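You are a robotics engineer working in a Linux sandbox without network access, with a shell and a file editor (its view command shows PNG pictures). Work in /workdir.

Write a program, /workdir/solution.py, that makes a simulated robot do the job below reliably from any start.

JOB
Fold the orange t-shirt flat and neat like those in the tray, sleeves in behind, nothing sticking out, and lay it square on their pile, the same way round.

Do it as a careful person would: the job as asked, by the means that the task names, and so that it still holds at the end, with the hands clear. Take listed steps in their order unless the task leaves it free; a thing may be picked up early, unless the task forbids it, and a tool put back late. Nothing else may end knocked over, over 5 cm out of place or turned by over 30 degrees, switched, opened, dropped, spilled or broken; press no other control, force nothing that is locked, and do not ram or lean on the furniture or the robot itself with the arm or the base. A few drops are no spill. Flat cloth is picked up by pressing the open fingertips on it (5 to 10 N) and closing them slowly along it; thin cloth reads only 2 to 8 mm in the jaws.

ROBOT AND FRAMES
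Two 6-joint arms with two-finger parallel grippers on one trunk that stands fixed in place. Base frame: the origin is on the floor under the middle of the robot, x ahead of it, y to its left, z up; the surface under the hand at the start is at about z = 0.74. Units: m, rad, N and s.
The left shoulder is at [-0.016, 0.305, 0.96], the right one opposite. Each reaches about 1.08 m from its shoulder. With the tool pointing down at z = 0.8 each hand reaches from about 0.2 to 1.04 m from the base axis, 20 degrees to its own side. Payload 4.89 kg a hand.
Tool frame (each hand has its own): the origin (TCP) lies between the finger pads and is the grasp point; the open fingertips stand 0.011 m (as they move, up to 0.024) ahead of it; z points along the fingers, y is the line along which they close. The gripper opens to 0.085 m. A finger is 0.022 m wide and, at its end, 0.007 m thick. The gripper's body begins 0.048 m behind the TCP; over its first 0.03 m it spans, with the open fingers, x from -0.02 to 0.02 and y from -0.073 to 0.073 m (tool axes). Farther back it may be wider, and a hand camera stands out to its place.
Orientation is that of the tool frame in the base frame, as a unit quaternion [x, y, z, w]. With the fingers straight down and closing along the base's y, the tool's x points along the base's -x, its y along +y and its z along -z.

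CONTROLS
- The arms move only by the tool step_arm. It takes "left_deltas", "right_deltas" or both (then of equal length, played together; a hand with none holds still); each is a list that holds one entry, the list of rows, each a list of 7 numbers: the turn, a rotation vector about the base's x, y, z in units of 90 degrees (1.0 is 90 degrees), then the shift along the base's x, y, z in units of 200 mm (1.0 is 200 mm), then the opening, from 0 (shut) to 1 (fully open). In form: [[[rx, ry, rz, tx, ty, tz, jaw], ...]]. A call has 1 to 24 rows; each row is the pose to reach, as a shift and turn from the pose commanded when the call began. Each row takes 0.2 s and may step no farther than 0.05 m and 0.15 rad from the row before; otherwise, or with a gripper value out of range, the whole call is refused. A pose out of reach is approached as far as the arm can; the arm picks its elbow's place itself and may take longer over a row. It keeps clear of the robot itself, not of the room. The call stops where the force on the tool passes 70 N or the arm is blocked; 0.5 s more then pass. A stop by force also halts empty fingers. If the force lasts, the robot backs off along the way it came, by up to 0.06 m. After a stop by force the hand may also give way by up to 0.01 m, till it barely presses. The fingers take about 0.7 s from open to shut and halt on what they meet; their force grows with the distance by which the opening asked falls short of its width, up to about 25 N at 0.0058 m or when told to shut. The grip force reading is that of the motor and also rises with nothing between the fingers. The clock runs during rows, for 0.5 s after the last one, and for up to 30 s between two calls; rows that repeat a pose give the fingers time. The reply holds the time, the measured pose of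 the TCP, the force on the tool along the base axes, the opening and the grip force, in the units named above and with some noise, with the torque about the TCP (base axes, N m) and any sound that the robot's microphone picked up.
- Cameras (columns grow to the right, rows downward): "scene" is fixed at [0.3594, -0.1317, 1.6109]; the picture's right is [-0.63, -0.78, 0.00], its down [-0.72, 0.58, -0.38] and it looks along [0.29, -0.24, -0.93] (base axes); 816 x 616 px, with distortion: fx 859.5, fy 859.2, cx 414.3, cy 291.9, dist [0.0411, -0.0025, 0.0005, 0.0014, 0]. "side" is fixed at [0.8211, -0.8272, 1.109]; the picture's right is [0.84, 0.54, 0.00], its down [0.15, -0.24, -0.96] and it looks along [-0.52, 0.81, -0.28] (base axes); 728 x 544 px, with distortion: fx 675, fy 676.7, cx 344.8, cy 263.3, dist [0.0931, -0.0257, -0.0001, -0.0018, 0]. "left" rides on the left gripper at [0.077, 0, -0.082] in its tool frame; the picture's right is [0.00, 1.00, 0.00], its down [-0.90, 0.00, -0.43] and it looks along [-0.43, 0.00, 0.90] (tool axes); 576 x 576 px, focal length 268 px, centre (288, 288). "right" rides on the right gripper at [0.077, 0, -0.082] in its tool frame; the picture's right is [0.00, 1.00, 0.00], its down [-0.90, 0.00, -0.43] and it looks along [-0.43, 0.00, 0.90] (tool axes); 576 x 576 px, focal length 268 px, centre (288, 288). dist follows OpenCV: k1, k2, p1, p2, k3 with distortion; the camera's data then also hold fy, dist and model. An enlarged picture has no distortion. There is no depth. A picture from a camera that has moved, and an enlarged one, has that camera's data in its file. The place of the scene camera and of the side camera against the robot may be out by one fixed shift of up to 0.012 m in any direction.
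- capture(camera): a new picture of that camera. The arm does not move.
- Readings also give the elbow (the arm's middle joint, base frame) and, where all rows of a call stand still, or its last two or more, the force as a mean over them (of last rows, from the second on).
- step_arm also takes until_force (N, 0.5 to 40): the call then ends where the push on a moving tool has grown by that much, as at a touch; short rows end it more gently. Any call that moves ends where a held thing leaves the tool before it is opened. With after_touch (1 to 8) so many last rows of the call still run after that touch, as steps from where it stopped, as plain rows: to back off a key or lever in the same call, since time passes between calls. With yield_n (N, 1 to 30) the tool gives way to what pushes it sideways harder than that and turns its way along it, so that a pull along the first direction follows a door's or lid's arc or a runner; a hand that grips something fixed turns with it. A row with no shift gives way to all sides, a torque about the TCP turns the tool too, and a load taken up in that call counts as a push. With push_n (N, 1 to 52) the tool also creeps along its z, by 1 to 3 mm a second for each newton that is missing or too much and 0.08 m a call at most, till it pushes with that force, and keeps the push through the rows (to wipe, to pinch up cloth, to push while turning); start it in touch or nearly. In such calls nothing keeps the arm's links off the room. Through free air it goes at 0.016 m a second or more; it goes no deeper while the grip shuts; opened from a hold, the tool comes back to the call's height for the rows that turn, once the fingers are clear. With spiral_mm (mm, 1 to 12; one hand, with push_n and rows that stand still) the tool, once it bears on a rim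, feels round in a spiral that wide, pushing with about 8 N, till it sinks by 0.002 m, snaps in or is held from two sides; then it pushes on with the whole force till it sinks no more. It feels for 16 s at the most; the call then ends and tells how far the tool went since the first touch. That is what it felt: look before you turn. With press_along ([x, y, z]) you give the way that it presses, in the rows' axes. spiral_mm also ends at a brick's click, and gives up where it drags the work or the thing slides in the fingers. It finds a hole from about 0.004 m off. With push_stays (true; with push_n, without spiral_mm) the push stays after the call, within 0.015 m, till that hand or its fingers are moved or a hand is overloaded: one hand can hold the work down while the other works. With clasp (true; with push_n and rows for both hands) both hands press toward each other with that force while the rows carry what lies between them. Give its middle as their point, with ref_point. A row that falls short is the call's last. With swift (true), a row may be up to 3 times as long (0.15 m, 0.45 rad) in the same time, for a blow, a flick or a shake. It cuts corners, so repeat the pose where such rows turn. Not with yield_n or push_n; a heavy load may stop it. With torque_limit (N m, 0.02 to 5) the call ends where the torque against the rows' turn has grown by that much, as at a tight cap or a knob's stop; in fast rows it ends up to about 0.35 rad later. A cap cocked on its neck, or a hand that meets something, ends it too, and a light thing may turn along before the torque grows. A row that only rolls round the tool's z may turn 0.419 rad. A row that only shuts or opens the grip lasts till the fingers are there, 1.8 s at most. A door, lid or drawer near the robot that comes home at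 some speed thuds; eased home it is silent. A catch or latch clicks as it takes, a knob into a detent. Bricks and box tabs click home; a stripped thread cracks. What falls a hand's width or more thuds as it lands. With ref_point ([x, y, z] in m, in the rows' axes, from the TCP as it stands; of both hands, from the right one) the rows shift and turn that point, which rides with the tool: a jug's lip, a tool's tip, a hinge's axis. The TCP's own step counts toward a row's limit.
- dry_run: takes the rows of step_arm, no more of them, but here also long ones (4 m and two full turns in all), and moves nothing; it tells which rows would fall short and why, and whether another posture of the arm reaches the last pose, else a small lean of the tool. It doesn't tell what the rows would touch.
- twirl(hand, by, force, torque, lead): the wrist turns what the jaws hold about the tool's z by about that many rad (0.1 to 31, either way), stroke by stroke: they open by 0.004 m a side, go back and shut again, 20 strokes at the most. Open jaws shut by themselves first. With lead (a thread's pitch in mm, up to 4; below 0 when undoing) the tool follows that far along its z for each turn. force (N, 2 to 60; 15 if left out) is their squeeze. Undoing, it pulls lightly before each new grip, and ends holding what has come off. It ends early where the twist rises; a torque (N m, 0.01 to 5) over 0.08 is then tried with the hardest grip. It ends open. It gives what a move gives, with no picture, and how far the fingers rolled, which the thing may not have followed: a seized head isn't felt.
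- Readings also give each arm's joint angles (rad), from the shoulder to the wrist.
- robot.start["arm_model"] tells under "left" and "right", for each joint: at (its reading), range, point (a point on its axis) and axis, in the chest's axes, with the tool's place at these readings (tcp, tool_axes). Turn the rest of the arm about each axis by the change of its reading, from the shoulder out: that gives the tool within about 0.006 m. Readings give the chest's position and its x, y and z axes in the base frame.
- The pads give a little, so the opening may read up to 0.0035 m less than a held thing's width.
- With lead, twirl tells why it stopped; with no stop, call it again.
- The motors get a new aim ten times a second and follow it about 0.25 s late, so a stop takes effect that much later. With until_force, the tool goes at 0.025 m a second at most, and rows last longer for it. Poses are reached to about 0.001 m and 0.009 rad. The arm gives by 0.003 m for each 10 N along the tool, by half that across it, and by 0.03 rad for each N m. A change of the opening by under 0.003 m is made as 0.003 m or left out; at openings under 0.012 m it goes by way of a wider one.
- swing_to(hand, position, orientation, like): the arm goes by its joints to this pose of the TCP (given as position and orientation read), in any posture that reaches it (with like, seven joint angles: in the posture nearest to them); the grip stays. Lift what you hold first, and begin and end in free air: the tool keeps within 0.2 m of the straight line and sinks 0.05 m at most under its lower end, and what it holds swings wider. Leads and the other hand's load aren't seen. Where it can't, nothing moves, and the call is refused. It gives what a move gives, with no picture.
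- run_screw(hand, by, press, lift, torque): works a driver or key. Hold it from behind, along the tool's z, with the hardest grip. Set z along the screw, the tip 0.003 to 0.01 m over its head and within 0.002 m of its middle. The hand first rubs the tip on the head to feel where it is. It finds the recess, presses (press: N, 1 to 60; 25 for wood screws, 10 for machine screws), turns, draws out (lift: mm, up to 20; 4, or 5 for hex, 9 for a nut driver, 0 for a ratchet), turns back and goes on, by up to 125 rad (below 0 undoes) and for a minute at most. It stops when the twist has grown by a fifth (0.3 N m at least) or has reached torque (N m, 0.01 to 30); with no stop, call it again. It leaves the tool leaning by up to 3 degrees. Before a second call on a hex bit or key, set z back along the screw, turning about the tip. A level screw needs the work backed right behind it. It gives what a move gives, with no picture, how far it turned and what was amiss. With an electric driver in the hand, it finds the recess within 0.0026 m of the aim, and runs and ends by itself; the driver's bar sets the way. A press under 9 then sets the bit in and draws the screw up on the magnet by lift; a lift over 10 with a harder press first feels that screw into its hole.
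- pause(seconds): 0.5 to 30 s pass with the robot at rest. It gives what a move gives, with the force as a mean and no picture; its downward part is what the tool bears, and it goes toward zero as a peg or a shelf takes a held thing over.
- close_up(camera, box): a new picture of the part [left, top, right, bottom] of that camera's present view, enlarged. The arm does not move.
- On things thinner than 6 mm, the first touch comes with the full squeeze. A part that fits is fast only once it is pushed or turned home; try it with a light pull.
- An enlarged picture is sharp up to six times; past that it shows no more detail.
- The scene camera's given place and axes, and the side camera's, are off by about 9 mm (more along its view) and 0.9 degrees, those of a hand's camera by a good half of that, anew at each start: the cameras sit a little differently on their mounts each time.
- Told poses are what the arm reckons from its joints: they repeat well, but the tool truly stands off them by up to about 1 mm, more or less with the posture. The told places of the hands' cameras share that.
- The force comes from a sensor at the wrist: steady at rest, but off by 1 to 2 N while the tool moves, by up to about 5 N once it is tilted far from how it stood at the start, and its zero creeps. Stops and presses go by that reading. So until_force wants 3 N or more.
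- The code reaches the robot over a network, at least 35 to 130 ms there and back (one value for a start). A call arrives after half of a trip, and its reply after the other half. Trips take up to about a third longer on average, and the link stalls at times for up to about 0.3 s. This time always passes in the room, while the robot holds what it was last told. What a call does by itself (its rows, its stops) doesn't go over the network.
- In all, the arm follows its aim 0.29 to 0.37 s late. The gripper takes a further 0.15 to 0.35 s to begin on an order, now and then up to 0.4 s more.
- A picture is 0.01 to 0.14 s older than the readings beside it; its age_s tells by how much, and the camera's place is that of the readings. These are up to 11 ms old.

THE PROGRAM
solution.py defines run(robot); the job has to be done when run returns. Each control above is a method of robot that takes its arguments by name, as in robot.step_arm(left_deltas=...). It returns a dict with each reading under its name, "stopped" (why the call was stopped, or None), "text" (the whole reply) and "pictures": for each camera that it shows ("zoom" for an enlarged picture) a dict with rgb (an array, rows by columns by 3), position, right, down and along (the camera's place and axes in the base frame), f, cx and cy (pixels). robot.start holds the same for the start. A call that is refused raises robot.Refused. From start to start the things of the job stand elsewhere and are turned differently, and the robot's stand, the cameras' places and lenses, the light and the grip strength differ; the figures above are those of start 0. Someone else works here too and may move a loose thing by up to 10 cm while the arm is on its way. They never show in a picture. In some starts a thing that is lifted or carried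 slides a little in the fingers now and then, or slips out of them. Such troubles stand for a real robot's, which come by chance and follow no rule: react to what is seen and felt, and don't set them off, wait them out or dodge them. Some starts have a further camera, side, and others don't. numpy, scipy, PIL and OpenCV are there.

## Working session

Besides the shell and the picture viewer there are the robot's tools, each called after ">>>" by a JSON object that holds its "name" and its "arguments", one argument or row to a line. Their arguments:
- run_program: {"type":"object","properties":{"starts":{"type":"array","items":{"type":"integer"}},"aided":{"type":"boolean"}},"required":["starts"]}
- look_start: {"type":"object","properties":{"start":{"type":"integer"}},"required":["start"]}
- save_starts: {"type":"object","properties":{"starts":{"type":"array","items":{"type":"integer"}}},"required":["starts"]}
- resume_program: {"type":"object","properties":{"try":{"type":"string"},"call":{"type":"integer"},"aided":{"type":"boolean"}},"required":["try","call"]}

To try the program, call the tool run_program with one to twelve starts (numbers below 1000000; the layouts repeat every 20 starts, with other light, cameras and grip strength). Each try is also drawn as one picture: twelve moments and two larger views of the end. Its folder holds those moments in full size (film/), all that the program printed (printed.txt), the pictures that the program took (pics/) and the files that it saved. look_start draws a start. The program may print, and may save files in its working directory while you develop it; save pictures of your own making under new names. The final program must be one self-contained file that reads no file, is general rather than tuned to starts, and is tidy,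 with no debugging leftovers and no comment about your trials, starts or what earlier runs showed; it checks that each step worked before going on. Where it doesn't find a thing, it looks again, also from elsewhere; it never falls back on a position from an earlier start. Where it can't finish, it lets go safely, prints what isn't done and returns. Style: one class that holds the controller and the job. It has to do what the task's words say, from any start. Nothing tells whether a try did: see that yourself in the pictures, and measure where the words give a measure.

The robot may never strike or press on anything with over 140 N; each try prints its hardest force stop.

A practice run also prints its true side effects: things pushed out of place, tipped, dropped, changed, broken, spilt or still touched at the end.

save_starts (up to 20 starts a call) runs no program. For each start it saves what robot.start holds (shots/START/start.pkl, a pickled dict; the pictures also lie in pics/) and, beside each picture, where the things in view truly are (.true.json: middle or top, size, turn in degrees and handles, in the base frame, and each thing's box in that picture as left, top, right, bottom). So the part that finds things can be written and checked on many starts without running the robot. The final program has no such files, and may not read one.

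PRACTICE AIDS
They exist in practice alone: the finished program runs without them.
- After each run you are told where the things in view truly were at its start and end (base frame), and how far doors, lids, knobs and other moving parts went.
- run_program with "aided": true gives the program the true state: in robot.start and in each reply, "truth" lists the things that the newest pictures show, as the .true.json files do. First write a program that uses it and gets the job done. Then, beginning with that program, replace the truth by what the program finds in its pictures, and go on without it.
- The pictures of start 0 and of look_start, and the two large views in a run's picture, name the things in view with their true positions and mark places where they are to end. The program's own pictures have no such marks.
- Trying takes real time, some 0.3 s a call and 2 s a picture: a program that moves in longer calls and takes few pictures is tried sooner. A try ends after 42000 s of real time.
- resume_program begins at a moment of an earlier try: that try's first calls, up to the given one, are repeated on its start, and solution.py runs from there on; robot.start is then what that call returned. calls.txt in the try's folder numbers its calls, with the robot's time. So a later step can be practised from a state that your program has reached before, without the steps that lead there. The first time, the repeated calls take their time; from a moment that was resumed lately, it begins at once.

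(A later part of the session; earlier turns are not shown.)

```bash
cd /workdir; cat src/z_dev.py src/x_base.py dev/x020.py dev/x021.py dev/fit.py
```

```text
import os, time, json, pickle, traceback
A0, B0, B1, D0 = ("A", 0.0, 0.6, 0.4), ("B", 0.0, 0.7, 0.5), ("B", 0.4, 0.7, 0.5), ("D", 0.0, 0.0, 0.55)
HA, HB = ("A", 0.0, 0.6, 0.45), ("B", 0.4, 0.7, 0.45)
VARIANTS = [dict(hem=h, half=f, stack=s) for h, f, s in [
    ((B0, A0), HA, ("A", 0, 0)), ((B1, D0), "two", ("A", 1, 0)), ((A0, B1), HB, ("B", 1, 0)), ((D0, B0), HB, ("A", 0, 1)),
    ((B1, A0), "two", ("A", 0, 0)), ((B0, D0), HA, ("B", 0, 0)), ((A0, B0), HB, ("A", 1, 0)), ((D0, B1), HA, ("A", 1, 1)),
    ((B1, B0), "two", ("B", 1, 0)), ((B0, B1), HB, ("A", 0, 0)), ((B1, A0), HA, ("A", 1, 0)), ((B0, D0), "two", ("B", 0, 1))]]

class Tap:
    def __init__(self, robot, dev): self.r, self.d, self.start, self.Refused = robot, dev, robot.start, robot.Refused
    def __getattr__(self, name):
        def call(**kw):
            d = self.d
            try: r = getattr(self.r, name)(**kw)
            except self.r.Refused as e:
                d.log("REFUSED", name, e)
                if "press_along" not in kw: raise
                kw.pop("press_along"); r = getattr(self.r, name)(**kw)
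            d.calls += 1
            if name in ("capture", "close_up"):
                d.truth = {t["name"]: t for t in r.get("truth", [])[::-1]}
                d.pic = d.npic = d.npic + 1
                k, p = next(iter(r["pictures"].items()))
                if d.save: cv2.imwrite("p%03d.jpg" % d.npic, p["rgb"][..., ::-1], [1, 93])
                t = d.truth.get("orange t-shirt")
                d.meta.append(dict(n=d.npic, call=d.calls, cam=k, stage=d.stage, truth=d.truth, mount=d.mount, table=d.table, **{a: b for a, b in p.items() if a != "rgb"}))
            else:
                dt = r["time"] - d.now; d.now = r["time"]
                n = len(next(v for k, v in kw.items() if "deltas" in k)[0]) if name == "step_arm" else 0
                d.log("  #%d %s rows %d dt %.1f %s" % (d.calls, ",".join(k[:7] for k in kw), n, dt, (r["stopped"] or "")[:90]),
                      *["| %s %s w%.4f F%s" % (h[0], np.round(r[h + "_position"], 3).tolist(), r[h + "_width"], np.round(r[h + "_wrist_force"], 1).tolist()) for h in HANDS if h + "_deltas" in kw])
            return r
        return call

class Dev(ShirtFolder):
    save = True
    def __init__(self, robot):
        self.t0 = time.time(); self.now = 0; self.calls = self.npic = 0; self.meta = []; self.stage = "start"; self.truth = {}
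        self.number = int(os.getcwd().split("start")[-1].split("_")[0])
        self.variant = VARIANTS[self.number % 12]; self.file = open("log.txt", "w"); self.lays = 0
        super().__init__(Tap(robot, self))
    def log(self, *a):
        print("[%6.1f %5.0f]" % (self.now, time.time() - self.t0), *a, file=self.file, flush=True)
    def tee(self):
        t = self.truth.get("orange t-shirt")
        return t and "corners %s neck %s open %s top %s" % (t["own_corners"], t["neck"], t["lies_open"], t["top_z"])
    def mark(self, tag):
        self.meta[-1]["tag"] = tag; self.log("PIC", self.npic, tag, self.tee())
        with open("meta.pkl", "wb") as f: pickle.dump(dict(meta=self.meta, tint=self.tint), f)
    def show(self, xy, tag):
        view = self.look(xy, 0.45); self.mark(tag); return view
    def extra(self):
        for cam in getattr(self, "cams", ("side",)):
            if cam in self.robot.start["pictures"]: self.robot.capture(camera=cam); self.mark("extra")
    def hovering(self, spots):
        for hand in spots: self.snap(hand); self.meta[-1]["spot"] = spots[hand]; self.mark("hover")
    def hanging(self, span):
        self.log("span %.3f" % span)
        if "side" in self.robot.start["pictures"]: self.robot.capture(camera="side"); self.mark("hang")
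    def judge(self, view):
        out = super().judge(view); self.mark("judge"); self.meta[-1]["judge"] = out
        self.log("JUDGE frame", np.round(out[0], 3), "spread %.3f sleeves %.2f up %d area %.4f" % (*out[1:], area(view["cloth"]))); return out
    def ready(self, view, frame, spread, sleeves, face_up, last):
        if time.time() - self.t0 > 4300 and (face_up or spread < 0.85): raise SystemError("out of time")
        if time.time() - self.t0 > 4300: return True
        self.lays += last in ("hem", "shoulders")
        return not face_up and (spread > 0.93 and sleeves > 0.4 or self.lays >= 3 and spread > 0.85)
    def calibrate(self):
        try: fit = super().calibrate()
        except RuntimeError as e: self.log("CALFAIL", e); return
        self.log("CAL", np.round(np.degrees(fit.x[:3]), 2), np.round(fit.x[3:] * 1000, 1), "n", len(fit.fun[:-6]) // 2, "res", np.round(fit.fun[:-6], 1).tolist(), "table %.4f" % self.table)
    def find_pile(self):
        out = super().find_pile(); self.mark("pile"); t = self.truth.get("folded club shirt")
        self.log("PILE", np.round(out[0][:2], 3), "%.1f" % np.degrees(out[0][2]), np.round(out[1], 3), t and (t["centre"], t["yaw"])); return out
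    def final(self, pile):
        self.photo("right", pile[:2] + (0.03, 0), 0.36); self.mark("final")
        self.photo("right", pile[:2], 0.22, -1.57); self.mark("final"); self.extra()
    def plan_lay(self, *a):
        out = super().plan_lay(*a); self.log("plan cost %.3f end %s drag %.0f" % (out[0], np.round(out[1], 3), np.degrees(out[2]))); return out
def _stage(name):
    def wrapped(self, *a, **k):
        self.stage = name; self.log("STAGE", name, *[x for x in a if isinstance(x, tuple)]); out = getattr(ShirtFolder, name)(self, *a, **k)
        if name == "by_edge": self.log("did", out and out[0])
        return out
    setattr(Dev, name, wrapped)
for _n in ("by_tips", "by_corner", "by_edge", "fold", "stack", "carry_over"): _stage(_n)

def run(robot):
    d = Dev(robot)
    try: d.run()
    except Exception as e:
        d.log(traceback.format_exc()); print("CRASH", repr(e)[:150])
    with open("meta.pkl", "wb") as f: pickle.dump(dict(meta=d.meta, tint=d.tint), f)


def restore(robot, run="009_start8", cls=None):
    """A Dev for a resumed try, with the calibration and maps of an earlier run."""
    k = int(run.split("start")[-1]) % 20
    first = pickle.load(open("/workdir/shots/%d/start.pkl" % k, "rb"))
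    for key in ("arm_model", "chest position"): robot.start.setdefault(key, first[key])
    robot.start["pictures"] = first["pictures"]
    d = (cls or Dev)(robot)
    pk = pickle.load(open("/workdir/runs/%s/meta.pkl" % run, "rb")); meta = {m["n"]: m for m in pk["meta"]}
    d.tint, d.mount, d.table, d.pile_top = pk["tint"], pk["meta"][-1]["mount"], pk["meta"][-1]["table"], 0.045
    d.middle = (np.array(first["left_position"]) + first["right_position"])[:2] / 2 + (0.15, -0.1)
    it = iter([20, 21, 22, 23]); keep = d.photo
    def old(*a, **k):
        n = next(it); return dict(meta[n], hand="right", rgb=cv2.imread("/workdir/runs/%s/p%03d.jpg" % (run, n))[..., ::-1].copy())
    d.photo = old; d.survey(); d.photo = keep
    d.now = robot.start["time"]
    for hand in HANDS:
        position, turn = d.sent[hand]; tip = position + turn.apply([0, 0, FINGERTIP]); x = turn.apply([1, 0, 0])
        d.at[hand].update(xy=tip[:2], h=tip[2] - d.table, yaw=bearing(-x[:2]), jaw=float(np.clip(robot.start[hand + "_width"] / 0.085, 0, 1)) * (robot.start[hand + "_width"] > 0.02))
    return d

def run(robot):
    d = restore(robot, BASE)
    try: experiment(d)
    except Exception as e:
        d.log(traceback.format_exc()); print("CRASH", repr(e)[:150])
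    with open("meta.pkl", "wb") as f: pickle.dump(dict(meta=d.meta, tint=d.tint), f)

def turn_over(d, xy, target, jaw=0.4, lean=0.5, pre=0.0, closing=None, land=0.012, rise=0.36, camera_out=False):
    way, distance = bearing(target - xy), length_of(target - xy); ahead = heading(way)
    pan = d.reach("right", xy, 0)[0]
    yaw = way + (0 if camera_out else np.pi) if closing is None else d.grip("right", xy, closing)["yaw"]
    if abs(wrap(yaw - pan)) > TWIST: yaw += np.pi
    d.pinch({"right": dict(xy=xy, h=0.0, yaw=pan + wrap(yaw - pan), jaw=jaw, lean=-pre * ahead)})
    path = []
    for share, up in ((0.12, 0.6), (0.5, 1.0), (0.85, 0.6), (1, 0)):
        path.append(dict(xy=xy + share * (target - xy), h=max(land + 0.008 * lean, up * rise * distance + 0.006), speed=0.2, lean=(share * (lean + pre) - pre) * ahead))
    low = path[-1]["h"]
    path += [dict(xy=target + 0.002 * ahead, jaw=0.35, rows=3, speed=0.2), dict(xy=target + 0.004 * ahead, rows=2, speed=0.2),
             dict(xy=target + 0.03 * ahead, h=low + 0.04, speed=0.15), dict(h=0.14, speed=0.24)]
    d.move({"right": path})

def spot_for(d, hand, xy, closing, jaw=0.42, prefer=None, turn=0.0):
    """pinch closing along an angle; camera toward 'prefer' if the wrist allows"""
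    pan = d.reach(hand, xy, 0)[0]
    yaws = [pan + wrap(closing + s * np.pi / 2 - pan) for s in (1, -1)]
    ok = [y for y in yaws if abs(y - pan) < TWIST and abs(y + turn - pan) < TWIST] or yaws
    yaw = max(ok, key=lambda y: np.cos(y + np.pi - prefer)) if prefer is not None else min(ok, key=lambda y: abs(y - pan))
    return dict(xy=np.asarray(xy, float), h=0.0, yaw=yaw, jaw=jaw, lean=np.zeros(2))

def off(d, hands, ends, ahead, low, jaw=0.35):
    return {hand: [dict(xy=ends[hand] + 0.002 * ahead, jaw=jaw, rows=3, speed=0.2), dict(xy=ends[hand] + 0.004 * ahead, rows=2, speed=0.2),
                   dict(xy=ends[hand] + 0.03 * ahead, h=low + 0.04, speed=0.15), dict(h=0.14, speed=0.24)] for hand in hands}

def fold_over(d, spots, targets, lean=0.5, land=0.012, rise=0.36, speed=0.2):
    """carry pinched spots in an arc to their targets"""
    ahead = sum(targets[h] - spots[h]["xy"] for h in spots); ahead = ahead / length_of(ahead)
    if len(spots) == 2:
        d.log("gaps %.3f %.3f" % (d.clearance(spots), d.clearance({h: dict(spots[h], xy=targets[h], lean=spots[h]['lean'] + lean * ahead) for h in spots})))
    d.pinch(spots)
    low, paths = land + 0.008 * lean, {}
    for hand, spot in spots.items():
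        xy, target = spot["xy"], targets[hand]; distance = length_of(target - xy)
        paths[hand] = [dict(xy=xy + share * (target - xy), h=max(low, up * rise * distance + 0.006), speed=speed, lean=spot['lean'] + share * lean * ahead)
                       for share, up in ((0.12, 0.6), (0.5, 1.0), (0.85, 0.6), (1, 0))]
    d.move({h: p[:2] for h, p in paths.items()}); d.extra()
    rest = off(d, spots, targets, ahead, low)
    d.move({h: p[2:] + rest[h] for h, p in paths.items()})
    if "left" in spots: d.park()

def hang_lay(d, ends, drag, drop, turn, lean=0.5, speed=0.24, land=0.012):
    ahead = heading(drag); travel = 1.12 * drop
    d.move({h: [dict(h=0.1, speed=0.3), dict(xy=ends[h] - travel * ahead, h=drop + 0.03, yaw=d.at[h]["yaw"] + turn, speed=0.4), dict(rows=3)] for h in ends})
    d.check_hold(ends); d.extra()
    low = land + 0.008 * lean; rest = off(d, ends, ends, ahead, low)
    d.move({h: [dict(xy=ends[h] - 0.04 * ahead, h=0.035, speed=speed, lean=0.7 * lean * ahead), dict(xy=ends[h], h=low, speed=0.15, lean=lean * ahead)] + rest[h] for h in ends})
    if "left" in ends: d.park()

def expect(frame, polygon): pass

PILE8 = np.array([0.507, -0.724, np.radians(-3)])
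def packet_frame(d, xy, toward):
    view = d.flatten(d.photo("right", xy, 0.35), 0.012); cloth = d.cloth_in(view); d.mark("fold")
    frame, size = d.box(cloth, toward); d.meta[-1].update(frame=frame, box=(-0.2, 0.2, -0.2, 0.2), level=0.012)
    d.log("packet", np.round(frame, 3), np.round(size, 3)); return frame, size
def on_pile(d, pile):
    d.photo("right", pile[:2], 0.3); d.mark("fold"); d.meta[-1].update(frame=pile, box=(-0.2, 0.2, -0.2, 0.2), level=0.055)
    d.photo("right", pile[:2], 0.16, -1.57); d.mark("fold"); d.extra()

def deep_pinch(d, spots, h=0.008, force=9, wait=5, slide=None):
    d.move({hand: [dict(h=max(d.at[hand]["h"], 0.14)), dict(spot, h=0.14)] for hand, spot in spots.items()})
    d.hovering(spots)
    d.move({hand: [dict(h=0.05, speed=0.24), dict(h=h + d.low_edge(hand, spot) - 0.003, speed=0.1)] for hand, spot in spots.items()})
    shares = [0] * wait + [0.15, 0.3, 0.45, 0.6, 0.8, 1, 1]
    for _ in range(3):
        rows = {hand: [(d.sent[hand][0] + np.append((0 if slide is None else slide[hand] * share) + 0.0012 * (i % 2) * heading(spot["yaw"]), 0), d.sent[hand][1], spot["jaw"] * (1 - share) if len(shares) > 2 else 0.0)
                       for i, share in enumerate(shares)] for hand, spot in spots.items()}
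        if not d.play(rows, push_n=force, press_along=[0, 0, -1]): break
        shares = [0, 0]
    d.check_hold(spots)
def left_view(d, xy):
    if d.at["left"]["h"] != 0.3: d.move({"left": [dict(xy=(0.55, -0.2), h=0.3, yaw=-1.3, lean=(0, 0.5), speed=0.7)]})
    d.snap("left"); d.mark("extra")

def find_tray(d, xy):
    view = d.flatten(d.photo("right", xy, 0.42), 0.012); d.mark("tray")
    mask = hull(largest(morphed((view["warm"] > 0.1) & (view["yellow"] > 0.17) & (d.edge > -0.01) & drawn(xy + 0.25 * heading(np.arange(0, 6.2, 0.3))), cv2.MORPH_OPEN, 0.006) & ~(d.orange(view) & ~drawn(xy + 0.17 * heading(np.arange(0, 6.2, 0.3))))))
    frame, size = d.box(mask, 0.0); d.log("tray", np.round(frame, 3), np.round(size, 3), d.truth.get("shirt tray", {}).get("centre"), d.truth.get("shirt tray", {}).get("yaw")); return frame, size
def push_tray(d, frame, size, goal, side):
    out = side * (size[1] / 2 + 0.011); away = frame[2] + side * np.pi / 2
    spot = dict(spot_for(d, "right", placed(frame, (0, out + side * 0.025)), frame[2], 1.0, prefer=away), h=0.12)
    d.move({"right": [dict(h=max(d.at["right"]["h"], 0.14)), spot, dict(h=0.02, speed=0.24), dict(h=-0.009, speed=0.08)]})
    d.move({"right": [dict(xy=placed(frame, (0, out - side * 0.01)), speed=0.06), dict(xy=placed(goal, (0, out)), yaw=spot["yaw"] + goal[2] - frame[2], speed=0.12)]})
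    d.move({"right": [dict(xy=placed(goal, (0, out + side * 0.015)), speed=0.1), dict(h=0.14, speed=0.24)]})
def scoop(d, spots, inward, lean=0.6, jaw=0.6, deep=0.018):
    """spots: xy on the edge"""
    def way(hand, share, rise=0.0):
        w = 0.085 * jaw * (1 - share) + 0.008 * share
        low = -0.006 + share * (deep + 0.002)
        return dict(spots[hand], xy=spots[hand]["xy"] + (low + w / 2 * np.cos(lean)) * inward, jaw=jaw * (1 - share), lean=spots[hand]["lean"] - lean * inward,
                    h=rise + (w / 2 + 0.007) * np.sin(lean) + 0.0015 - np.interp(w, (0.025, 0.043, 0.059, 0.085), (0, 0.0016, 0.005, 0.013)) * np.cos(lean))
    d.move({h: [dict(h=max(d.at[h]["h"], 0.14)), way(h, 0, 0.12)] for h in spots}); d.hovering(spots)
    d.move({h: [dict(way(h, 0, 0.03), speed=0.24), dict(way(h, 0), speed=0.08)] for h in spots}); d.extra()
    d.move({h: [dict(way(h, 1), rows=8, speed=0.1), dict(rows=3, speed=0.1)] for h in spots}); d.extra()
    d.check_hold(spots)
def expect_tray(dy): pass
def best_yaws(d, tracks):
    """tracks[hand] = list of spots whose yaw is given for one of the two ways round"""
    best = None
    for flips in itertools.product((0, np.pi), repeat=2):
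        t, over = {}, 0
        for x, flip in zip(HANDS, flips):
            pans = np.array([d.reach(x, s["xy"], 0)[0] for s in tracks[x]]); yaws = np.array([s["yaw"] for s in tracks[x]]) + flip
            yaws -= 2 * np.pi * np.round(np.mean(yaws - pans) / (2 * np.pi)); over += max(0, abs(yaws - pans).max() - TWIST)
            t[x] = [dict(s, yaw=y) for s, y in zip(tracks[x], yaws)]
        gaps = [d.clearance(dict(left=a, right=b)) for a, b in zip(t["left"], t["right"])]
        if best is None or min(gaps) - over > best[0]: best = (min(gaps) - over, t, gaps, over)
    d.log("gaps", np.round(best[2], 3), "over", best[3], "tilt", np.round([d.reach("left", s["xy"], s["h"])[1] for s in best[1]["left"]], 2)); return best[1]


BASE = "009_start8"
def best_yaws(d, tracks):
    """tracks[hand] = list of spots whose yaw is given for one of the two ways round"""
    best = None
    for flips in itertools.product((0, np.pi), repeat=2):
        t, over = {}, 0
        for x, flip in zip(HANDS, flips):
            pans = np.array([d.reach(x, s["xy"], 0)[0] for s in tracks[x]]); yaws = np.array([s["yaw"] for s in tracks[x]]) + flip
            yaws -= 2 * np.pi * np.round(np.mean(yaws - pans) / (2 * np.pi)); over += max(0, abs(yaws - pans).max() - TWIST)
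            t[x] = [dict(s, yaw=y) for s, y in zip(tracks[x], yaws)]
        gaps = [d.clearance(dict(left=a, right=b)) for a, b in zip(t["left"], t["right"])]
        if best is None or min(gaps) - over > best[0]: best = (min(gaps) - over, t, gaps, over)
    d.log("gaps", np.round(best[2], 3), "over", best[3], "tilt", np.round([d.reach("left", s["xy"], s["h"])[1] for s in best[1]["left"]], 2)); return best[1]

def experiment(d):
    view = d.look(np.array([0.6, -0.3])); frame = d.true_up(d.judge(view)[0], view["points"])
    HALF = 0.222; vs = dict(left=0.148, right=-0.148)
    new = np.array([0.38, 0.04, np.radians(-30)])
    def at(x, f, u, h, fwd=0.0, pull=0.003, **k):
        return dict(k, xy=placed(f, (u, vs[x] - pull * INWARD[x])), h=h, yaw=f[2] + np.pi / 2, lean=-fwd * heading(f[2]))
    t = best_yaws(d, {x: [at(x, frame, HALF, 0, pull=0, jaw=0.42), at(x, frame, HALF + 0.01, 0.06, speed=0.2), at(x, frame, HALF + 0.04, 0.29, speed=0.3), at(x, new, 0.25, 0.29, speed=0.35),
                          at(x, new, 0.25, 0.25, speed=0.2), at(x, new, 0.06, 0.04, 0.4, speed=0.2), at(x, new, 0.02, 0.018, 0.5, speed=0.12)] for x in HANDS})
    d.pinch({x: t[x][0] for x in HANDS})
    d.move({x: t[x][1:5] for x in HANDS}); d.extra()
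    rest = off(d, HANDS, {x: t[x][-1]["xy"] for x in HANDS}, -heading(new[2]), 0.018)
    d.move({x: t[x][5:] + rest[x] for x in HANDS}); d.park()
    expect(new, [(0,-.17),(0,.17),(.24,.17),(.24,-.17)])
    view = d.show(placed(new, (0.12, 0.0)), "fold"); d.meta[-1].update(frame=new, box=(-0.06, 0.34, -0.3, 0.3)); d.extra()
    home, size = find_tray(d, np.array([0.5, -0.73]))
    push_tray(d, home, size, home + (0.02, 0.32, 0), -1); expect_tray((0.02,0.32,0))
    tray, size = find_tray(d, home[:2] + (0.02, 0.32))
    d.tray = drawn(placed(tray, np.array([(1, 1), (1, -1), (-1, -1), (-1, 1)]) * (size / 2 + 0.008)))
    pile, psize = d.find_pile(); top = 0.046
    local = within(new, view["points"])
    folds = np.array([(v, local[abs(local[:, 1] - v) < 0.004, 0].min()) for v in np.arange(-0.12, 0.13, 0.03)]); slope, u0 = np.polyfit(*folds.T, 1)
    band = local[abs(local[:, 0] - u0 - 0.025) < 0.01, 1]
    half = np.append(placed(new, (u0, (band.min() + band.max()) / 2)), new[2] - slope); d.log("half", half, band.max() - band.min())
    H = 0.102; local = within(half, view["points"]); edge = local[abs(local[:, 1] - H) < 0.008, 0].max(); d.log("edge", edge)
    us = dict(left=0.02, right=min(edge, 0.24) - 0.025); goal = np.append(placed(pile, (-psize[0] / 2 - 0.004, 0)), pile[2])
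    def at(x, f, v, h, fwd=0.0, pull=0.003, **k):
        return dict(k, xy=placed(f, (us[x] + pull * INWARD[x], v)), h=h, yaw=f[2], lean=fwd * heading(f[2] + np.pi / 2) + 0.12 * INWARD[x] * heading(f[2]))
    t = best_yaws(d, {x: [at(x, half, H, 0, pull=0, jaw=0.5), at(x, half, H - 0.01, 0.08, speed=0.2), at(x, half, 0, 0.39 + top, speed=0.3), at(x, goal, 0.098, 0.39 + top, speed=0.3), at(x, goal, 0.098, 0.385 + top, speed=0.2, rows=3),
                          at(x, goal, -H - 0.005, 0.2 + top, speed=0.2), at(x, goal, -H + 0.03, 0.165 + top, speed=0.15), at(x, goal, 0, 0.1 + top, 0.2, speed=0.15),
                          at(x, goal, H - 0.045, 0.045 + top, 0.4, speed=0.15), at(x, goal, H - 0.018, 0.022 + top, 0.5, speed=0.12)] for x in HANDS})
    deep_pinch(d, {x: t[x][0] for x in HANDS}, h=0.005, force=8)
    d.move({x: t[x][1:5] for x in HANDS}); d.extra()
    d.move({x: t[x][5:6] for x in HANDS}); d.extra()
    rest = off(d, HANDS, {x: t[x][-1]["xy"] for x in HANDS}, heading(goal[2] + np.pi / 2), 0.022 + top, 0.42)
    for x in HANDS: rest[x][-1]["h"] = 0.18
    d.move({x: t[x][6:] + rest[x] for x in HANDS}); d.park()
    on_pile(d, pile)

BASE = "009_start8"
def experiment(d):
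    new = np.array([0.38, 0.04, np.radians(-30)]); home = np.array([0.506, -0.732, -0.081])
    d.tray = drawn(placed(home + (0.02, 0.32, 0), np.array([(1, 1), (1, -1), (-1, -1), (-1, 1)]) * (0.168, 0.143)))
    view = d.show(placed(new, (0.12, 0.0)), "fold"); d.meta[-1].update(frame=new, box=(-0.06, 0.34, -0.3, 0.3))
    tray, size = find_tray(d, home[:2] + (0.02, 0.32))
    d.tray = drawn(placed(tray, np.array([(1, 1), (1, -1), (-1, -1), (-1, 1)]) * (size / 2 + 0.008)))
    pile, psize = d.find_pile(); top = 0.046
    local = within(new, view["points"])
    folds = np.array([(v, local[abs(local[:, 1] - v) < 0.004, 0].min()) for v in np.arange(-0.12, 0.13, 0.03)]); slope, u0 = np.polyfit(*folds.T, 1)
    band = local[abs(local[:, 0] - u0 - 0.025) < 0.01, 1]
    half = np.append(placed(new, (u0, (band.min() + band.max()) / 2)), new[2] - slope); d.log("half", half, band.max() - band.min())
    H = 0.102; local = within(half, view["points"]); edge = local[abs(local[:, 1] - H) < 0.008, 0].max(); d.log("edge", edge)
    us = dict(left=0.02, right=min(edge, 0.24) - 0.025); goal = np.append(placed(pile, (-psize[0] / 2 - 0.004, 0)), pile[2])
    def at(x, f, v, h, fwd=0.0, pull=0.003, **k):
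        return dict(k, xy=placed(f, (us[x] + pull * INWARD[x], v)), h=h, yaw=f[2], lean=fwd * heading(f[2] + np.pi / 2) + 0.12 * INWARD[x] * heading(f[2]))
    t = best_yaws(d, {x: [at(x, half, H, 0, pull=0, jaw=0.5), at(x, half, H - 0.01, 0.08, speed=0.2), at(x, half, 0, 0.39 + top, speed=0.3), at(x, goal, 0.098, 0.39 + top, speed=0.3), at(x, goal, 0.098, 0.385 + top, speed=0.2, rows=3),
                          at(x, goal, -H - 0.005, 0.2 + top, speed=0.2), at(x, goal, -H + 0.03, 0.165 + top, speed=0.15), at(x, goal, 0, 0.1 + top, 0.2, speed=0.15),
                          at(x, goal, H - 0.045, 0.045 + top, 0.4, speed=0.15), at(x, goal, H - 0.018, 0.022 + top, 0.5, speed=0.12)] for x in HANDS})
    deep_pinch(d, {x: t[x][0] for x in HANDS}, h=0.005, force=8)
    d.move({x: t[x][1:5] for x in HANDS}); d.extra()
    d.move({x: t[x][5:6] for x in HANDS}); d.extra()
    rest = off(d, HANDS, {x: t[x][-1]["xy"] for x in HANDS}, heading(goal[2] + np.pi / 2), 0.022 + top, 0.42)
    for x in HANDS: rest[x][-1]["h"] = 0.18
    d.move({x: t[x][6:] + rest[x] for x in HANDS}); d.park()
    on_pile(d, pile)
import sys, time; from off import *
from sol_names import *
OUTLINE = [(0, 0), (0, 0.168), (0.27, 0.177), (0.255, 0.212), (0.335, 0.272), (0.42, 0.15), (0.462, 0.07), (0.475, 0.056), (0.464, 0.025), (0.464, 0)]
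SEAMS = [[(0.016, 0), (0.016, 0.155)], [(0.285, 0.17), (0.325, 0.148), (0.37, 0.143), (0.41, 0.148)], [(0.449, 0), (0.452, 0.04)]]
PRINT = [(0.34, 0.025), (0.315, 0), (0.365, 0), (0.282, 0.01), (0.282, 0.03), (0.282, 0.05)]
KEEP_OUT = [(-0.03, 0), (-0.03, 0.2), (0.17, 0.21), (0.2, 0.29), (0.33, 0.32), (0.45, 0.29), (0.5, 0.17), (0.505, 0)]
BINS = 24
def probes(line, step=0.016):
    """Rows of (along, across, outward angle) on a line and on its mirror image."""
    rows = [(*p, bearing(np.subtract(b, a)) - np.pi / 2 + np.pi) for a, b in zip(line, line[1:])
            for n in [max(1, round(length_of(np.subtract(b, a)) / step))] for p in np.linspace(a, b, 2 * n + 1)[1::2]]
    return np.vstack([rows, np.multiply(rows, (1, -1, -1))])

def evidence(view, middle):
    """layers on a 4 mm grid with rows along x, columns along y"""
    grid = middle + np.stack(np.meshgrid(*[np.arange(-300, 300) * CELL] * 2, indexing="ij"), -1)
    cloth = sampled(view["cloth"], grid); light = sampled(view["light"], grid); white = sampled(view["white"], grid)
    soft = cv2.GaussianBlur(cloth.astype(np.float32), (0, 0), 3)
    outward = np.arctan2(*np.gradient(-soft)[::-1])
    rim = cloth & ~morphed(cloth, cv2.MORPH_ERODE, CELL) & (sampled(view["edge"], grid) > 0.006)
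    inner = morphed(cloth, cv2.MORPH_ERODE, 0.008) & ~morphed(white, cv2.MORPH_DILATE, 0.008)
    def near(mask, sigma): return np.exp(-(cv2.distanceTransform((~mask[...]).astype(np.uint8), cv2.DIST_L2, 3)[::2, ::2] * CELL / sigma) ** 2 / 2)
    angles = np.arange(BINS) * 2 * np.pi / BINS
    rims = [near(rim & (abs(wrap(outward - a)) < 0.3), 0.009) for a in angles]
    offsets = np.stack(np.meshgrid(*[np.arange(-12, 13)] * 2, indexing="ij"), -1)
    dips = []
    for a in angles[:BINS // 2]:
        across, along = np.moveaxis(within(np.array([0, 0, a]), offsets), -1, 0)
        bands = [np.exp(-((across - shift) / 0.8) ** 2 / 2 - (along / 5) ** 2 / 2) for shift in (-2.5, 0, 2.5)]
        before, on, after = (cv2.filter2D(light, -1, band / band.sum()) for band in bands)
        dips.append(np.minimum(before, after) - on)
    noise = np.median(abs(np.array(dips)[:, inner]))
    lines = [inner & (dip > 3.0 * noise) & (dip >= 0.8 * np.max(dips, axis=0)) for dip in dips]
    seams = [near(line, 0.007) for line in lines]
    view["lines"] = np.any(lines, axis=0); view["grid"] = grid
    return dict(rim=rims, seam=seams * 2, white=[near(white, 0.008)] * BINS, cloth=[soft[::2, ::2]] * BINS)

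def fit_shirt(view):
    middle = view["points"].mean(0)
    layers = evidence(view, middle)
    kinds = [("rim", probes(OUTLINE[:3]), 1.0), ("rim", probes(OUTLINE[2:6]), 0.5), ("rim", probes(OUTLINE[5:]), 1.3), ("seam", np.vstack([probes(s) for s in SEAMS]), 0.9),
             ("white", np.array([(u, s * v, 0) for u, v in PRINT for s in (1, -1)]), 1.2), ("cloth", probes(KEEP_OUT, 0.025), -1.5)]
    best = []
    for angle in np.radians(np.arange(0, 360, 3)):
        frame = np.append(-0.25 * heading(angle), angle); score = np.zeros((81, 81), np.float32)
        for name, rows, weight in kinds:
            corners = np.round(placed(frame, rows[:, :2]) / (2 * CELL)).astype(int) + 110
            for (i, j), turn in zip(corners, np.round((rows[:, 2] + angle) * BINS / (2 * np.pi)).astype(int) % BINS):
                score += weight * layers[name][turn][i:i + 81, j:j + 81]
        at = np.array(np.unravel_index(score.argmax(), score.shape))
        best.append((score.max(), frame + np.append(middle + (at - 40) * 2 * CELL, 0)))
    top = max(best, key=lambda b: b[0])
    rival = max(s for s, f in best if abs(wrap(f[2] - top[1][2])) > 0.6)
    return top[1], top[0], rival

def views(runs, stages=None):
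    for run in runs:
        f = folder(run); k = int(run.split('start')[1]) % 20; m = maps(k); f.edge, f.tray = depth_in(m['top']), m['tray']; last=None
        for n, meta in f.meta.items():
            if meta.get('tag') == 'judge' and meta['stage'] != 'start':
                t = meta['truth'].get('orange t-shirt'); c = t and np.array(t['own_corners'])
                if t and last is not None and abs(c - last).max() < 0.03: continue
                last = c
                p = f.pic(n); v = f.flatten(p); v['cloth'] = f.cloth_in(v); v['points'] = points_of(v['cloth']); v['white'] = f.print_in(v, v['cloth']); v['edge'] = f.edge
                yield run, n, f, p, v, t
if __name__ == '__main__':
    import os
    ims = []
    for run, n, f, p, v, t in views(sorted(r for r in os.listdir('/workdir/runs') if r.startswith('009'))):
        t0 = time.time(); frame, score, rival = fit_shirt(v)
        errs = ''
        if t:
            loc = within(frame, np.array(t['own_corners'])[:, :2]); nk = within(frame, t['neck'][:2])
            e = [min(length_of(loc[:2] - (0, s * 0.168))) for s in (1, -1)] + [length_of(nk - (0.464, 0))]; errs = ' '.join('%.0f' % (x * 100) for x in e)
        im = rgb_map(f, p); 
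        for q in cells(v['grid'][v['lines']]).astype(int): im[q[1], q[0]] = (0, 0, 90)
        cv2.polylines(im, [cells(placed(frame, mirrored(OUTLINE))).astype(np.int32)], True, (255, 255, 255), 1)
        c = cells(v['points'].mean(0)).astype(int); im = cv2.resize(np.pad(im, ((200, 200), (200, 200), (0, 0)))[c[1] + 30:c[1] + 370, c[0] + 30:c[0] + 370], (240, 240), interpolation=cv2.INTER_AREA)
        cv2.putText(im, '%s#%d %.0f/%.0f e %s' % (run.split('start')[1], n, score, rival, errs), (3, 14), 0, 0.45, (0, 255, 255), 1); ims.append(im)
    print(len(ims), time.time() - t0)
    ims += [np.zeros_like(ims[0])] * (-len(ims) % 8); rows = [np.hstack(ims[i:i + 8]) for i in range(0, len(ims), 8)]
    cv2.imwrite('/workdir/view/a.png', np.vstack(rows[:5])); cv2.imwrite('/workdir/view/b.png', np.vstack(rows[5:]))
```

```bash
cd /workdir; cat dev/sim.py dev/off.py dev/seq.py dev/res.sh dev/mk.sh dev/mx.sh dev/tags.py dev/fr.py dev/mont.py; ls runs | head -80; ls view
```

```text
"""Kinematic stand-in with a drawn table and a scripted shirt; exercises code paths, planners and row limits."""
import pickle, json, glob, numpy as np, sys, importlib.util, os, cv2, time
from scipy.spatial.transform import Rotation as Rot
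spec = importlib.util.spec_from_file_location('s', '/workdir/solution.py'); S = importlib.util.module_from_spec(spec); spec.loader.exec_module(S)
def layout(k):
    T = {}
    for f in glob.glob(f'/workdir/shots/{k}/pics/*.true.json'):
        for t in json.load(open(f))['things']: T.setdefault(t['name'], t)
    for f in glob.glob(f'/workdir/runs/006_start{k}/0*.pkl'):
        for t in pickle.load(open(f, 'rb')).get('truth', []): T.setdefault(t['name'], t)
    c = np.array(T['orange t-shirt']['centre']); N = np.round((c[:2] - [0.045, 0.005]) / 0.05) * 0.05 + [0.045, 0.005]
    g = lambda n, d: np.array([*T[n]['centre'][:2], np.radians(T[n]['yaw'] + 90)]) if n in T else np.array([*(N + d), 0.1])
    return N, g('wash tub', (0.29, 0.31)), g('shirt tray', (-0.02, -0.38))
def rect(a, b): return [(a / 2, b / 2), (a / 2, -b / 2), (-a / 2, -b / 2), (-a / 2, b / 2)]
def disc(c, r): return np.array(c) + r * S.heading(np.arange(0, 6.28, 0.3))
OR = (215, 120, 55)
class Fake:
    class Refused(Exception): pass
    def __init__(self, k):
        self.start = pickle.load(open(f'/workdir/shots/{k}/start.pkl', 'rb')); self.s = dict(self.start)
        self.N, self.tub, self.tray = layout(k); self.shirt = [(disc(self.N, 0.1), OR)]; self.worst = {}
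    def draw(self):
        im = np.zeros((*S.MAP_SIZE[::-1], 3), np.uint8); im[:] = (150, 135, 125); N = self.N
        im[S.drawn(N + np.array([(-.22, .51), (.565, .51), (.565, -.675), (-.22, -.675)]))] = (135, 145, 130)
        im[S.drawn(S.placed(self.tub, rect(.3, .23)))] = (80, 120, 170); im[S.drawn(S.placed(self.tray, rect(.32, .27)))] = (200, 160, 100)
        for poly, col in self.shirt: im[S.drawn(poly)] = col
        top = np.zeros_like(im); top[S.drawn(S.placed(self.tray, rect(.244, .215)))] = OR
        top[S.drawn(S.placed(self.tray, disc((0, 0), .037)), S.placed(self.tray, np.array(rect(.016, .11)) - (.08, 0)))] = (240, 235, 230)
        return im, top
    def step_arm(self, left_deltas=None, right_deltas=None, swift=False, **kw):
        k = 3 if swift else 1; self.s['stopped'] = None
        for h, d in (('left', left_deltas), ('right', right_deltas)):
            if d is None: continue
            json.dumps(d); rows = np.array(d[0]); assert 1 <= len(rows) <= 24 and 0 <= rows[:, 6].min() and rows[:, 6].max() <= 1
            p = np.vstack([[0, 0, 0], rows[:, 3:6] * 0.2]); R = Rot.from_rotvec(np.vstack([[0, 0, 0], rows[:, :3] * np.pi / 2]))
            assert np.linalg.norm(np.diff(p, axis=0), axis=1).max() <= 0.05 * k, ('step', h, np.linalg.norm(np.diff(p, axis=0), axis=1))
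            assert (R[1:] * R[:-1].inv()).magnitude().max() <= 0.15 * k, ('turn', h, (R[1:] * R[:-1].inv()).magnitude())
            pos = np.array(self.s[h + '_position']) + p[-1]
            if 'until_force' in kw and pos[2] < 0.764: pos[2] = 0.764; self.s['stopped'] = 'touch'
            elif 'until_force' in kw: pos = pos - 0.6 * p[-1]; self.s['stopped'] = 'touch'
            for q, r in zip(np.array(self.s[h + '_position']) + p[1:], R[1:] * Rot.from_quat(self.s[h + '_orientation'])):
                b = np.array([0.06, 0.42 if h == 'left' else -0.42, 0.96]); w = q - 0.242 * r.apply([0, 0, 1]); D = np.linalg.norm((w - b)[:2])
                pan = np.arctan2(*(w - b)[1::-1]) - S.INWARD[h] * np.arcsin(min(1, .134 / D)); et = np.array([-np.sin(pan), np.cos(pan), 0])
                l = np.cross(et, r.apply([0, 0, 1])); l /= np.linalg.norm(l); span = np.linalg.norm(w + .1 * l - S.INWARD[h] * .134 * et - b)
                q6 = abs(np.arctan2(np.cross(l, r.apply([1, 0, 0])) @ r.apply([0, 0, 1]), l @ r.apply([1, 0, 0])))
                for key, v in (('far', span - .815), ('near', .13 - span), ('inner', .15 - D), ('q6', q6 - 3.0)):
                    if v > 0 and v > self.worst.get((key, h, self.dev.stage), 0): self.worst[key, h, self.dev.stage] = round(float(v), 3)
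            self.s[h + '_position'] = list(pos); self.s[h + '_orientation'] = list((R[-1] * Rot.from_quat(self.s[h + '_orientation'])).as_quat())
            self.s[h + '_width'] = max(rows[-1, 6] * 0.085, 0.003); n = len(rows)
        gap = self.dev.clearance(self.dev.at)
        if gap < 0.02: self.worst['gap', self.dev.calls + 1] = round(float(gap), 3)
        self.s['time'] += 0.2 * n + 0.8
        d = self.dev
        if d.stage == 'by_tips' and 'push_n' not in kw:
            for h in S.HANDS:
                if h + '_deltas' in dict(left_deltas=left_deltas, right_deltas=right_deltas) and (left_deltas if h == 'left' else right_deltas) and d.at[h]['jaw'] == 0 and abs(d.at[h]['h'] - .1) < 1e-6:
                    self.shirt = [(d.at[h]['xy'] + np.array([(0, 0), (.07, .3), (0, .43), (-.07, .25)]) * (1, S.INWARD[h]), OR)]
        return dict(self.s)
    def capture(self, camera):
        if camera not in S.HANDS: return dict(pictures={camera: self.start['pictures'][camera]})
        R = Rot.from_quat(self.s[camera + '_orientation']); e = np.array(self.s[camera + '_position']) + R.apply([0.077, 0, -0.082])
        p = dict(position=e, right=R.apply([0, 1, 0]), down=R.apply([-.903, 0, -.4295]), along=R.apply([-.4295, 0, .903]), f=267.6, cx=288., cy=288.)
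        out = None
        for im, z in zip(self.draw(), (0.742, 0.786)):
            H = np.array([[p['f'], 0, 287.5], [0, p['f'], 287.5], [0, 0, 1]]) @ np.array([p['right'], p['down'], p['along']]) @ [[0, -S.CELL, S.FAR - e[0]], [-S.CELL, 0, S.LEFT - e[1]], [0, 0, z - e[2]]]
            w = cv2.warpPerspective(im, H, (576, 576)); out = w if out is None else np.where(w[..., :1] > 100, w, out)
        return dict(pictures={camera: dict(p, rgb=out)})
    def pause(self, seconds): return dict(self.s)
def tee(frame, up):
    out = [(S.placed(frame, S.mirrored(S.BODY)), OR)] + [(S.placed(frame, np.multiply(S.SLEEVE, (1, s))), OR) for s in (1, -1)]
    return out + ([(S.placed(frame, disc((.35, 0), .037)), (240, 235, 230))] if up else [])
def script(fake, rng):
    D = S.Dev; D.save = False
    class T(D):
        def lay(self, outward, plan, drop, span=None, speed=0.3, **k):
            before = {h: self.at[h]['xy'] for h in S.HANDS}
            out = D.lay(self, outward, plan, drop, span, speed, **k); _, end, drag = plan[:3]; f = np.array([*end, drag])
            if self.stage == 'by_tips': fake.shirt = [(S.placed(f, [(0, .25), (0, -.25), (-.08, -.2), (-.24, 0), (-.1, .2)]), OR)]
            else:
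                if self.stage == 'by_corner': kind, fake.up = rng.choice(['hem', 'hem', 'side', 'edis']), rng.random() < .5
                else:
                    kind = 'hem' if S.within(fake.frame, before['left'])[0] < .2 else 'sh'
                    leading = fake.frame[2] + (np.pi if kind == 'hem' else 0); same = 0 if np.sin(S.bearing(before['left'] - before['right']) - leading) > 0 else np.pi
                    fake.up = fake.up != (np.cos(drag - same) < 0)
                fake.frame = {'hem': np.array([*S.placed(f, (.02, 0)), drag + np.pi]), 'sh': np.array([*S.placed(f, (-.415, 0)), drag]),
                              'side': np.array([*S.placed(f, (-.16, .2)), drag - np.pi / 2]), 'edis': np.array([*S.placed(f, (-.16, -.2)), drag + np.pi / 2])}[kind]
                fake.shirt = tee(fake.frame, fake.up); fake.story.append('%s%s%.0f(%.2f)' % (kind, '^' if fake.up else '_', np.degrees(S.wrap(drag)), plan[0]))
            return out
        def show(self, xy, tag):
            if tag == 'half': fake.shirt = [(S.placed(fake.frame, np.array(rect(.24, .21)) + (.12, 0)), OR), (S.placed(fake.frame, disc((.12, 0), .037)), (240, 235, 230))]
            return D.show(self, xy, tag)
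        def __init__(self, robot): fake.dev = self; D.__init__(self, robot)
    return T
if __name__ == '__main__':
    D0 = S.Dev
    for k in map(int, sys.argv[1:]):
        os.makedirs(f'/tmp/f_start{k}', exist_ok=True); os.chdir(f'/tmp/f_start{k}'); t = time.time()
        f = Fake(k % 20); f.story = []; S.Dev = D0; S.Dev = script(f, np.random.default_rng(k)); S.run(f)
        tr = [l.split('TROUBLE')[1].strip() for l in open('log.txt') if 'TROUBLE' in l]
        print(k, 't %.0f cpu %.0f' % (f.s['time'], time.time() - t), f.dev.stage, *f.story, f.worst, tr, flush=True)
"""offline access to a run's pictures through the solution's vision code"""
import sys, pickle, cv2, numpy as np, importlib.util
sys.path.insert(0,'/workdir/dev')
from mont import mont
def load_solution(path='/workdir/solution.py'):
    spec = importlib.util.spec_from_file_location('sol', path); m = importlib.util.module_from_spec(spec); spec.loader.exec_module(m); return m
S = load_solution()
class R: pass
def folder(run):
    d = '/workdir/runs/' + run
    pk = pickle.load(open(d + '/meta.pkl', 'rb'))
    k = int(run.split('start')[-1].split('_')[0]) % 20
    r = R(); r.start = pickle.load(open('/workdir/shots/%d/start.pkl' % k, 'rb'))
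    f = S.ShirtFolder(r); f.meta = {m['n']: m for m in pk['meta']}; f.dir = d; f.tint = pk['tint']
    last = pk['meta'][-1]; f.mount, f.table = last['mount'], last['table']
    def pic(n):
        m = dict(f.meta[n]); m['rgb'] = cv2.imread('%s/p%03d.jpg' % (d, n))[..., ::-1].copy(); m['hand'] = m['cam']; return m
    f.pic = pic
    return f
def feed(f, numbers):
    it = iter(numbers); f.photo = lambda *a, **k: f.pic(next(it))
def rgb_map(f, pic, h=0.003, cell=None):
    eye, axes = f.camera(pic, f.mount * (pic['hand'] == 'right'))
    lens = [[pic['f'], 0, pic['cx'] - 0.5], [0, pic['f'], pic['cy'] - 0.5], [0, 0, 1]]
    warp = lens @ axes.T @ [[0, -S.CELL, S.FAR - eye[0]], [-S.CELL, 0, S.LEFT - eye[1]], [0, 0, f.table + h - eye[2]]]
    return cv2.warpPerspective(pic['rgb'][..., ::-1].copy(), warp, S.MAP_SIZE, flags=cv2.INTER_CUBIC | cv2.WARP_INVERSE_MAP)
def outline(im, mask, colour):
    cs, _ = cv2.findContours(mask.astype(np.uint8), cv2.RETR_LIST, cv2.CHAIN_APPROX_NONE); cv2.drawContours(im, cs, -1, colour, 1)
def in_frame(f, pic, frame, res=0.001, box=(-0.06, 0.54, -0.33, 0.33), h=0.003):
    """picture warped into a shirt frame: collar up"""
    eye, axes = f.camera(pic, f.mount * (pic['hand'] == 'right'))
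    U, V = np.meshgrid(np.arange(box[1], box[0], -res), np.arange(box[3], box[2], -res), indexing='ij')
    P = np.dstack([S.placed(frame, np.dstack([U, V])), np.full_like(U, f.table + h)])
    d = (P - eye) @ axes
    uv = (d[..., :2] / d[..., 2:] * pic['f'] + [pic['cx'] - 0.5, pic['cy'] - 0.5]).astype(np.float32)
    im = cv2.remap(pic['rgb'][..., ::-1].copy(), uv[..., 0], uv[..., 1], cv2.INTER_CUBIC)
    to = lambda p: np.round(np.stack([(box[3] - np.asarray(p)[..., 1]) / res, (box[1] - np.asarray(p)[..., 0]) / res], -1)).astype(np.int32)
    return im, to
def maps(k):
    m=pickle.load(open('/workdir/dev/maps.pkl','rb'))[k]
    return {n:np.unpackbits(v)[:S.MAP_SIZE[0]*S.MAP_SIZE[1]].reshape(S.MAP_SIZE[::-1])>0 for n,v in m.items()}
"""seq.py out cols run..: one row per run, the judged states warped to the map (robot at the bottom)"""
import sys; from off import *
out, cols = sys.argv[1], int(sys.argv[2]); rows=[]
for a in sys.argv[3:]:
    run=a.split(':')[0]; skip=int((a+':0').split(':')[1]); f=folder(run); ims=[]
    for n,m in f.meta.items():
        if m.get('tag')=='judge':
            im=rgb_map(f,f.pic(n)); t=m['truth'].get('orange t-shirt'); c=m.get('centre', S.placed(m['judge'][0],(0.25,0)) if 'judge' in m else (0.6,-0.3)); c=S.cells(c).astype(int)
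            if t:
                for p,col in zip(t['own_corners']+[t['neck']],[(0,255,0)]*2+[(255,0,0)]*2+[(255,255,255)]): cv2.circle(im,tuple(S.cells(p[:2]).astype(int).tolist()),4,col,1)
            im=np.pad(im,((200,200),(200,200),(0,0)))[c[1]+40:c[1]+360,c[0]+40:c[0]+360]; im=cv2.resize(im,(280,280),interpolation=cv2.INTER_AREA)
            cv2.putText(im,'%s #%d %s'%(run.split('start')[1],n,m['stage'][:12]),(3,14),0,0.45,(0,255,255),1); ims.append(im)
    ims=ims[skip:skip+cols]; rows.append(np.hstack(ims+[np.zeros((280,280,3),np.uint8)]*(cols-len(ims))))
cv2.imwrite(out,np.vstack(rows))
cd /workdir; date; R=$(ls runs | tail -1); echo $R; grep -v PIC runs/$R/log.txt | cut -c1-190 | tail -${1:-30}; python3 dev/tags.py view/a.png ${2:-3} ${3:-450} ${4:-extra,judge,fold} $R
cd /workdir/src && cat a_head.py b_motion.py c_vision.py d_spread.py e_fold.py z_dev.py > ../solution.py
cd /workdir/src && cat a_head.py b_motion.py c_vision.py d_spread.py e_fold.py z_dev.py x_base.py x_exp.py > ../solution.py
"""tags.py out cols h tag[,tag] run [run..]  : montage of tagged pictures (raw, cropped for hand cameras); run may be run:lo:hi"""
import sys, pickle, cv2, numpy as np
sys.path.insert(0,'/workdir/dev')
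from mont import mont
out, cols, h, tags = sys.argv[1], int(sys.argv[2]), int(sys.argv[3]), sys.argv[4].split(',')
ims, labs = [], []
for r in sys.argv[5:]:
    p = r.split(':'); lo = int(p[1]) if len(p) > 1 else 0; hi = int(p[2]) if len(p) > 2 else 9999
    d = '/workdir/runs/' + p[0]
    for m in pickle.load(open(d + '/meta.pkl', 'rb'))['meta']:
        if (m.get('tag') in tags or tags == ['all']) and lo <= m['n'] <= hi:
            im = cv2.imread('%s/p%03d.jpg' % (d, m['n']))
            if m['cam'] in ('left', 'right') and m.get('tag') != 'hover': im = im[0:440, 40:536]
            ims.append(im); labs.append('%s #%d %s %s' % (p[0].split('start')[-1], m['n'], m.get('tag', ''), m['cam'][0]))
mont(ims, out, cols, h, labs)
"""python3 dev/fr.py out run:n[,n..] ... : pictures warped into their logged frame (or the map, centred on the cloth)"""
import sys; from off import *
ims=[]
for a in sys.argv[2:]:
    run,ns=a.split(':'); f=folder(run)
    for n in map(int,ns.split(',')):
        p=f.pic(n); fr=p.get('frame'); fr=p['judge'][0] if fr is None else fr
        im,to=in_frame(f,p,np.array(fr),res=0.0008,box=p.get('box',(-0.06,0.52,-0.2,0.28)),h=p.get('level',0.006))
        for u in np.arange(-0.2,0.6,0.1):
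            for v in np.arange(-0.3,0.31,0.1): cv2.drawMarker(im,tuple(int(x) for x in to((u,v))),(255,0,0),cv2.MARKER_CROSS,8,1)
        cv2.putText(im,'%s #%d'%(run[:3],n),(5,20),0,0.6,(0,255,255),2); ims.append(im)
H=max(i.shape[0] for i in ims); cv2.imwrite(sys.argv[1],np.hstack([np.pad(i,((0,H-i.shape[0]),(0,0),(0,0))) for i in ims]))
import sys, cv2, numpy as np, os
def mont(files, out, cols=3, h=500, labels=None):
    ims=[]
    for k,f in enumerate(files):
        im=cv2.imread(f) if isinstance(f,str) else f
        s=h/im.shape[0]; im=cv2.resize(im,(int(im.shape[1]*s),h),interpolation=cv2.INTER_AREA if s<1 else cv2.INTER_CUBIC)
        lab=labels[k] if labels else (os.path.basename(f)[:-4] if isinstance(f,str) else '')
        cv2.putText(im,lab,(4,16),0,0.5,(0,255,255),1); ims.append(im)
    rows=[np.hstack(ims[i:i+cols]) for i in range(0,len(ims),cols)]
    W=max(r.shape[1] for r in rows)
    cv2.imwrite(out,np.vstack([np.pad(r,((0,0),(0,W-r.shape[1]),(0,0))) for r in rows]))
if __name__=='__main__':
    mont(sys.argv[4:],sys.argv[1],int(sys.argv[2]),int(sys.argv[3]))
002_start4
003_start4
004_start4
005_start11
005_start12
005_start14
005_start9
006_start0
006_start1
006_start10
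006_start11
006_start2
006_start3
006_start4
006_start5
006_start6
006_start7
006_start8
006_start9
007_start0
008_start1
009_start1
009_start11
009_start12
009_start15
009_start2
009_start31
009_start34
009_start4
009_start5
009_start6
009_start8
009_start9
010_start100
010_start101
010_start102
010_start103
010_start104
010_start105
010_start106
010_start107
010_start108
010_start109
011_start110
011_start111
011_start112
011_start113
011_start114
011_start115
011_start116
011_start117
011_start118
011_start119
012_start8
013_start8
014_start8
015_start8
016_start8
017_start8
018_start8
019_start8
020_start8
021_start8
a.png
all_left.png
all_right.png
all_scene.png
b.png
maps.png
```

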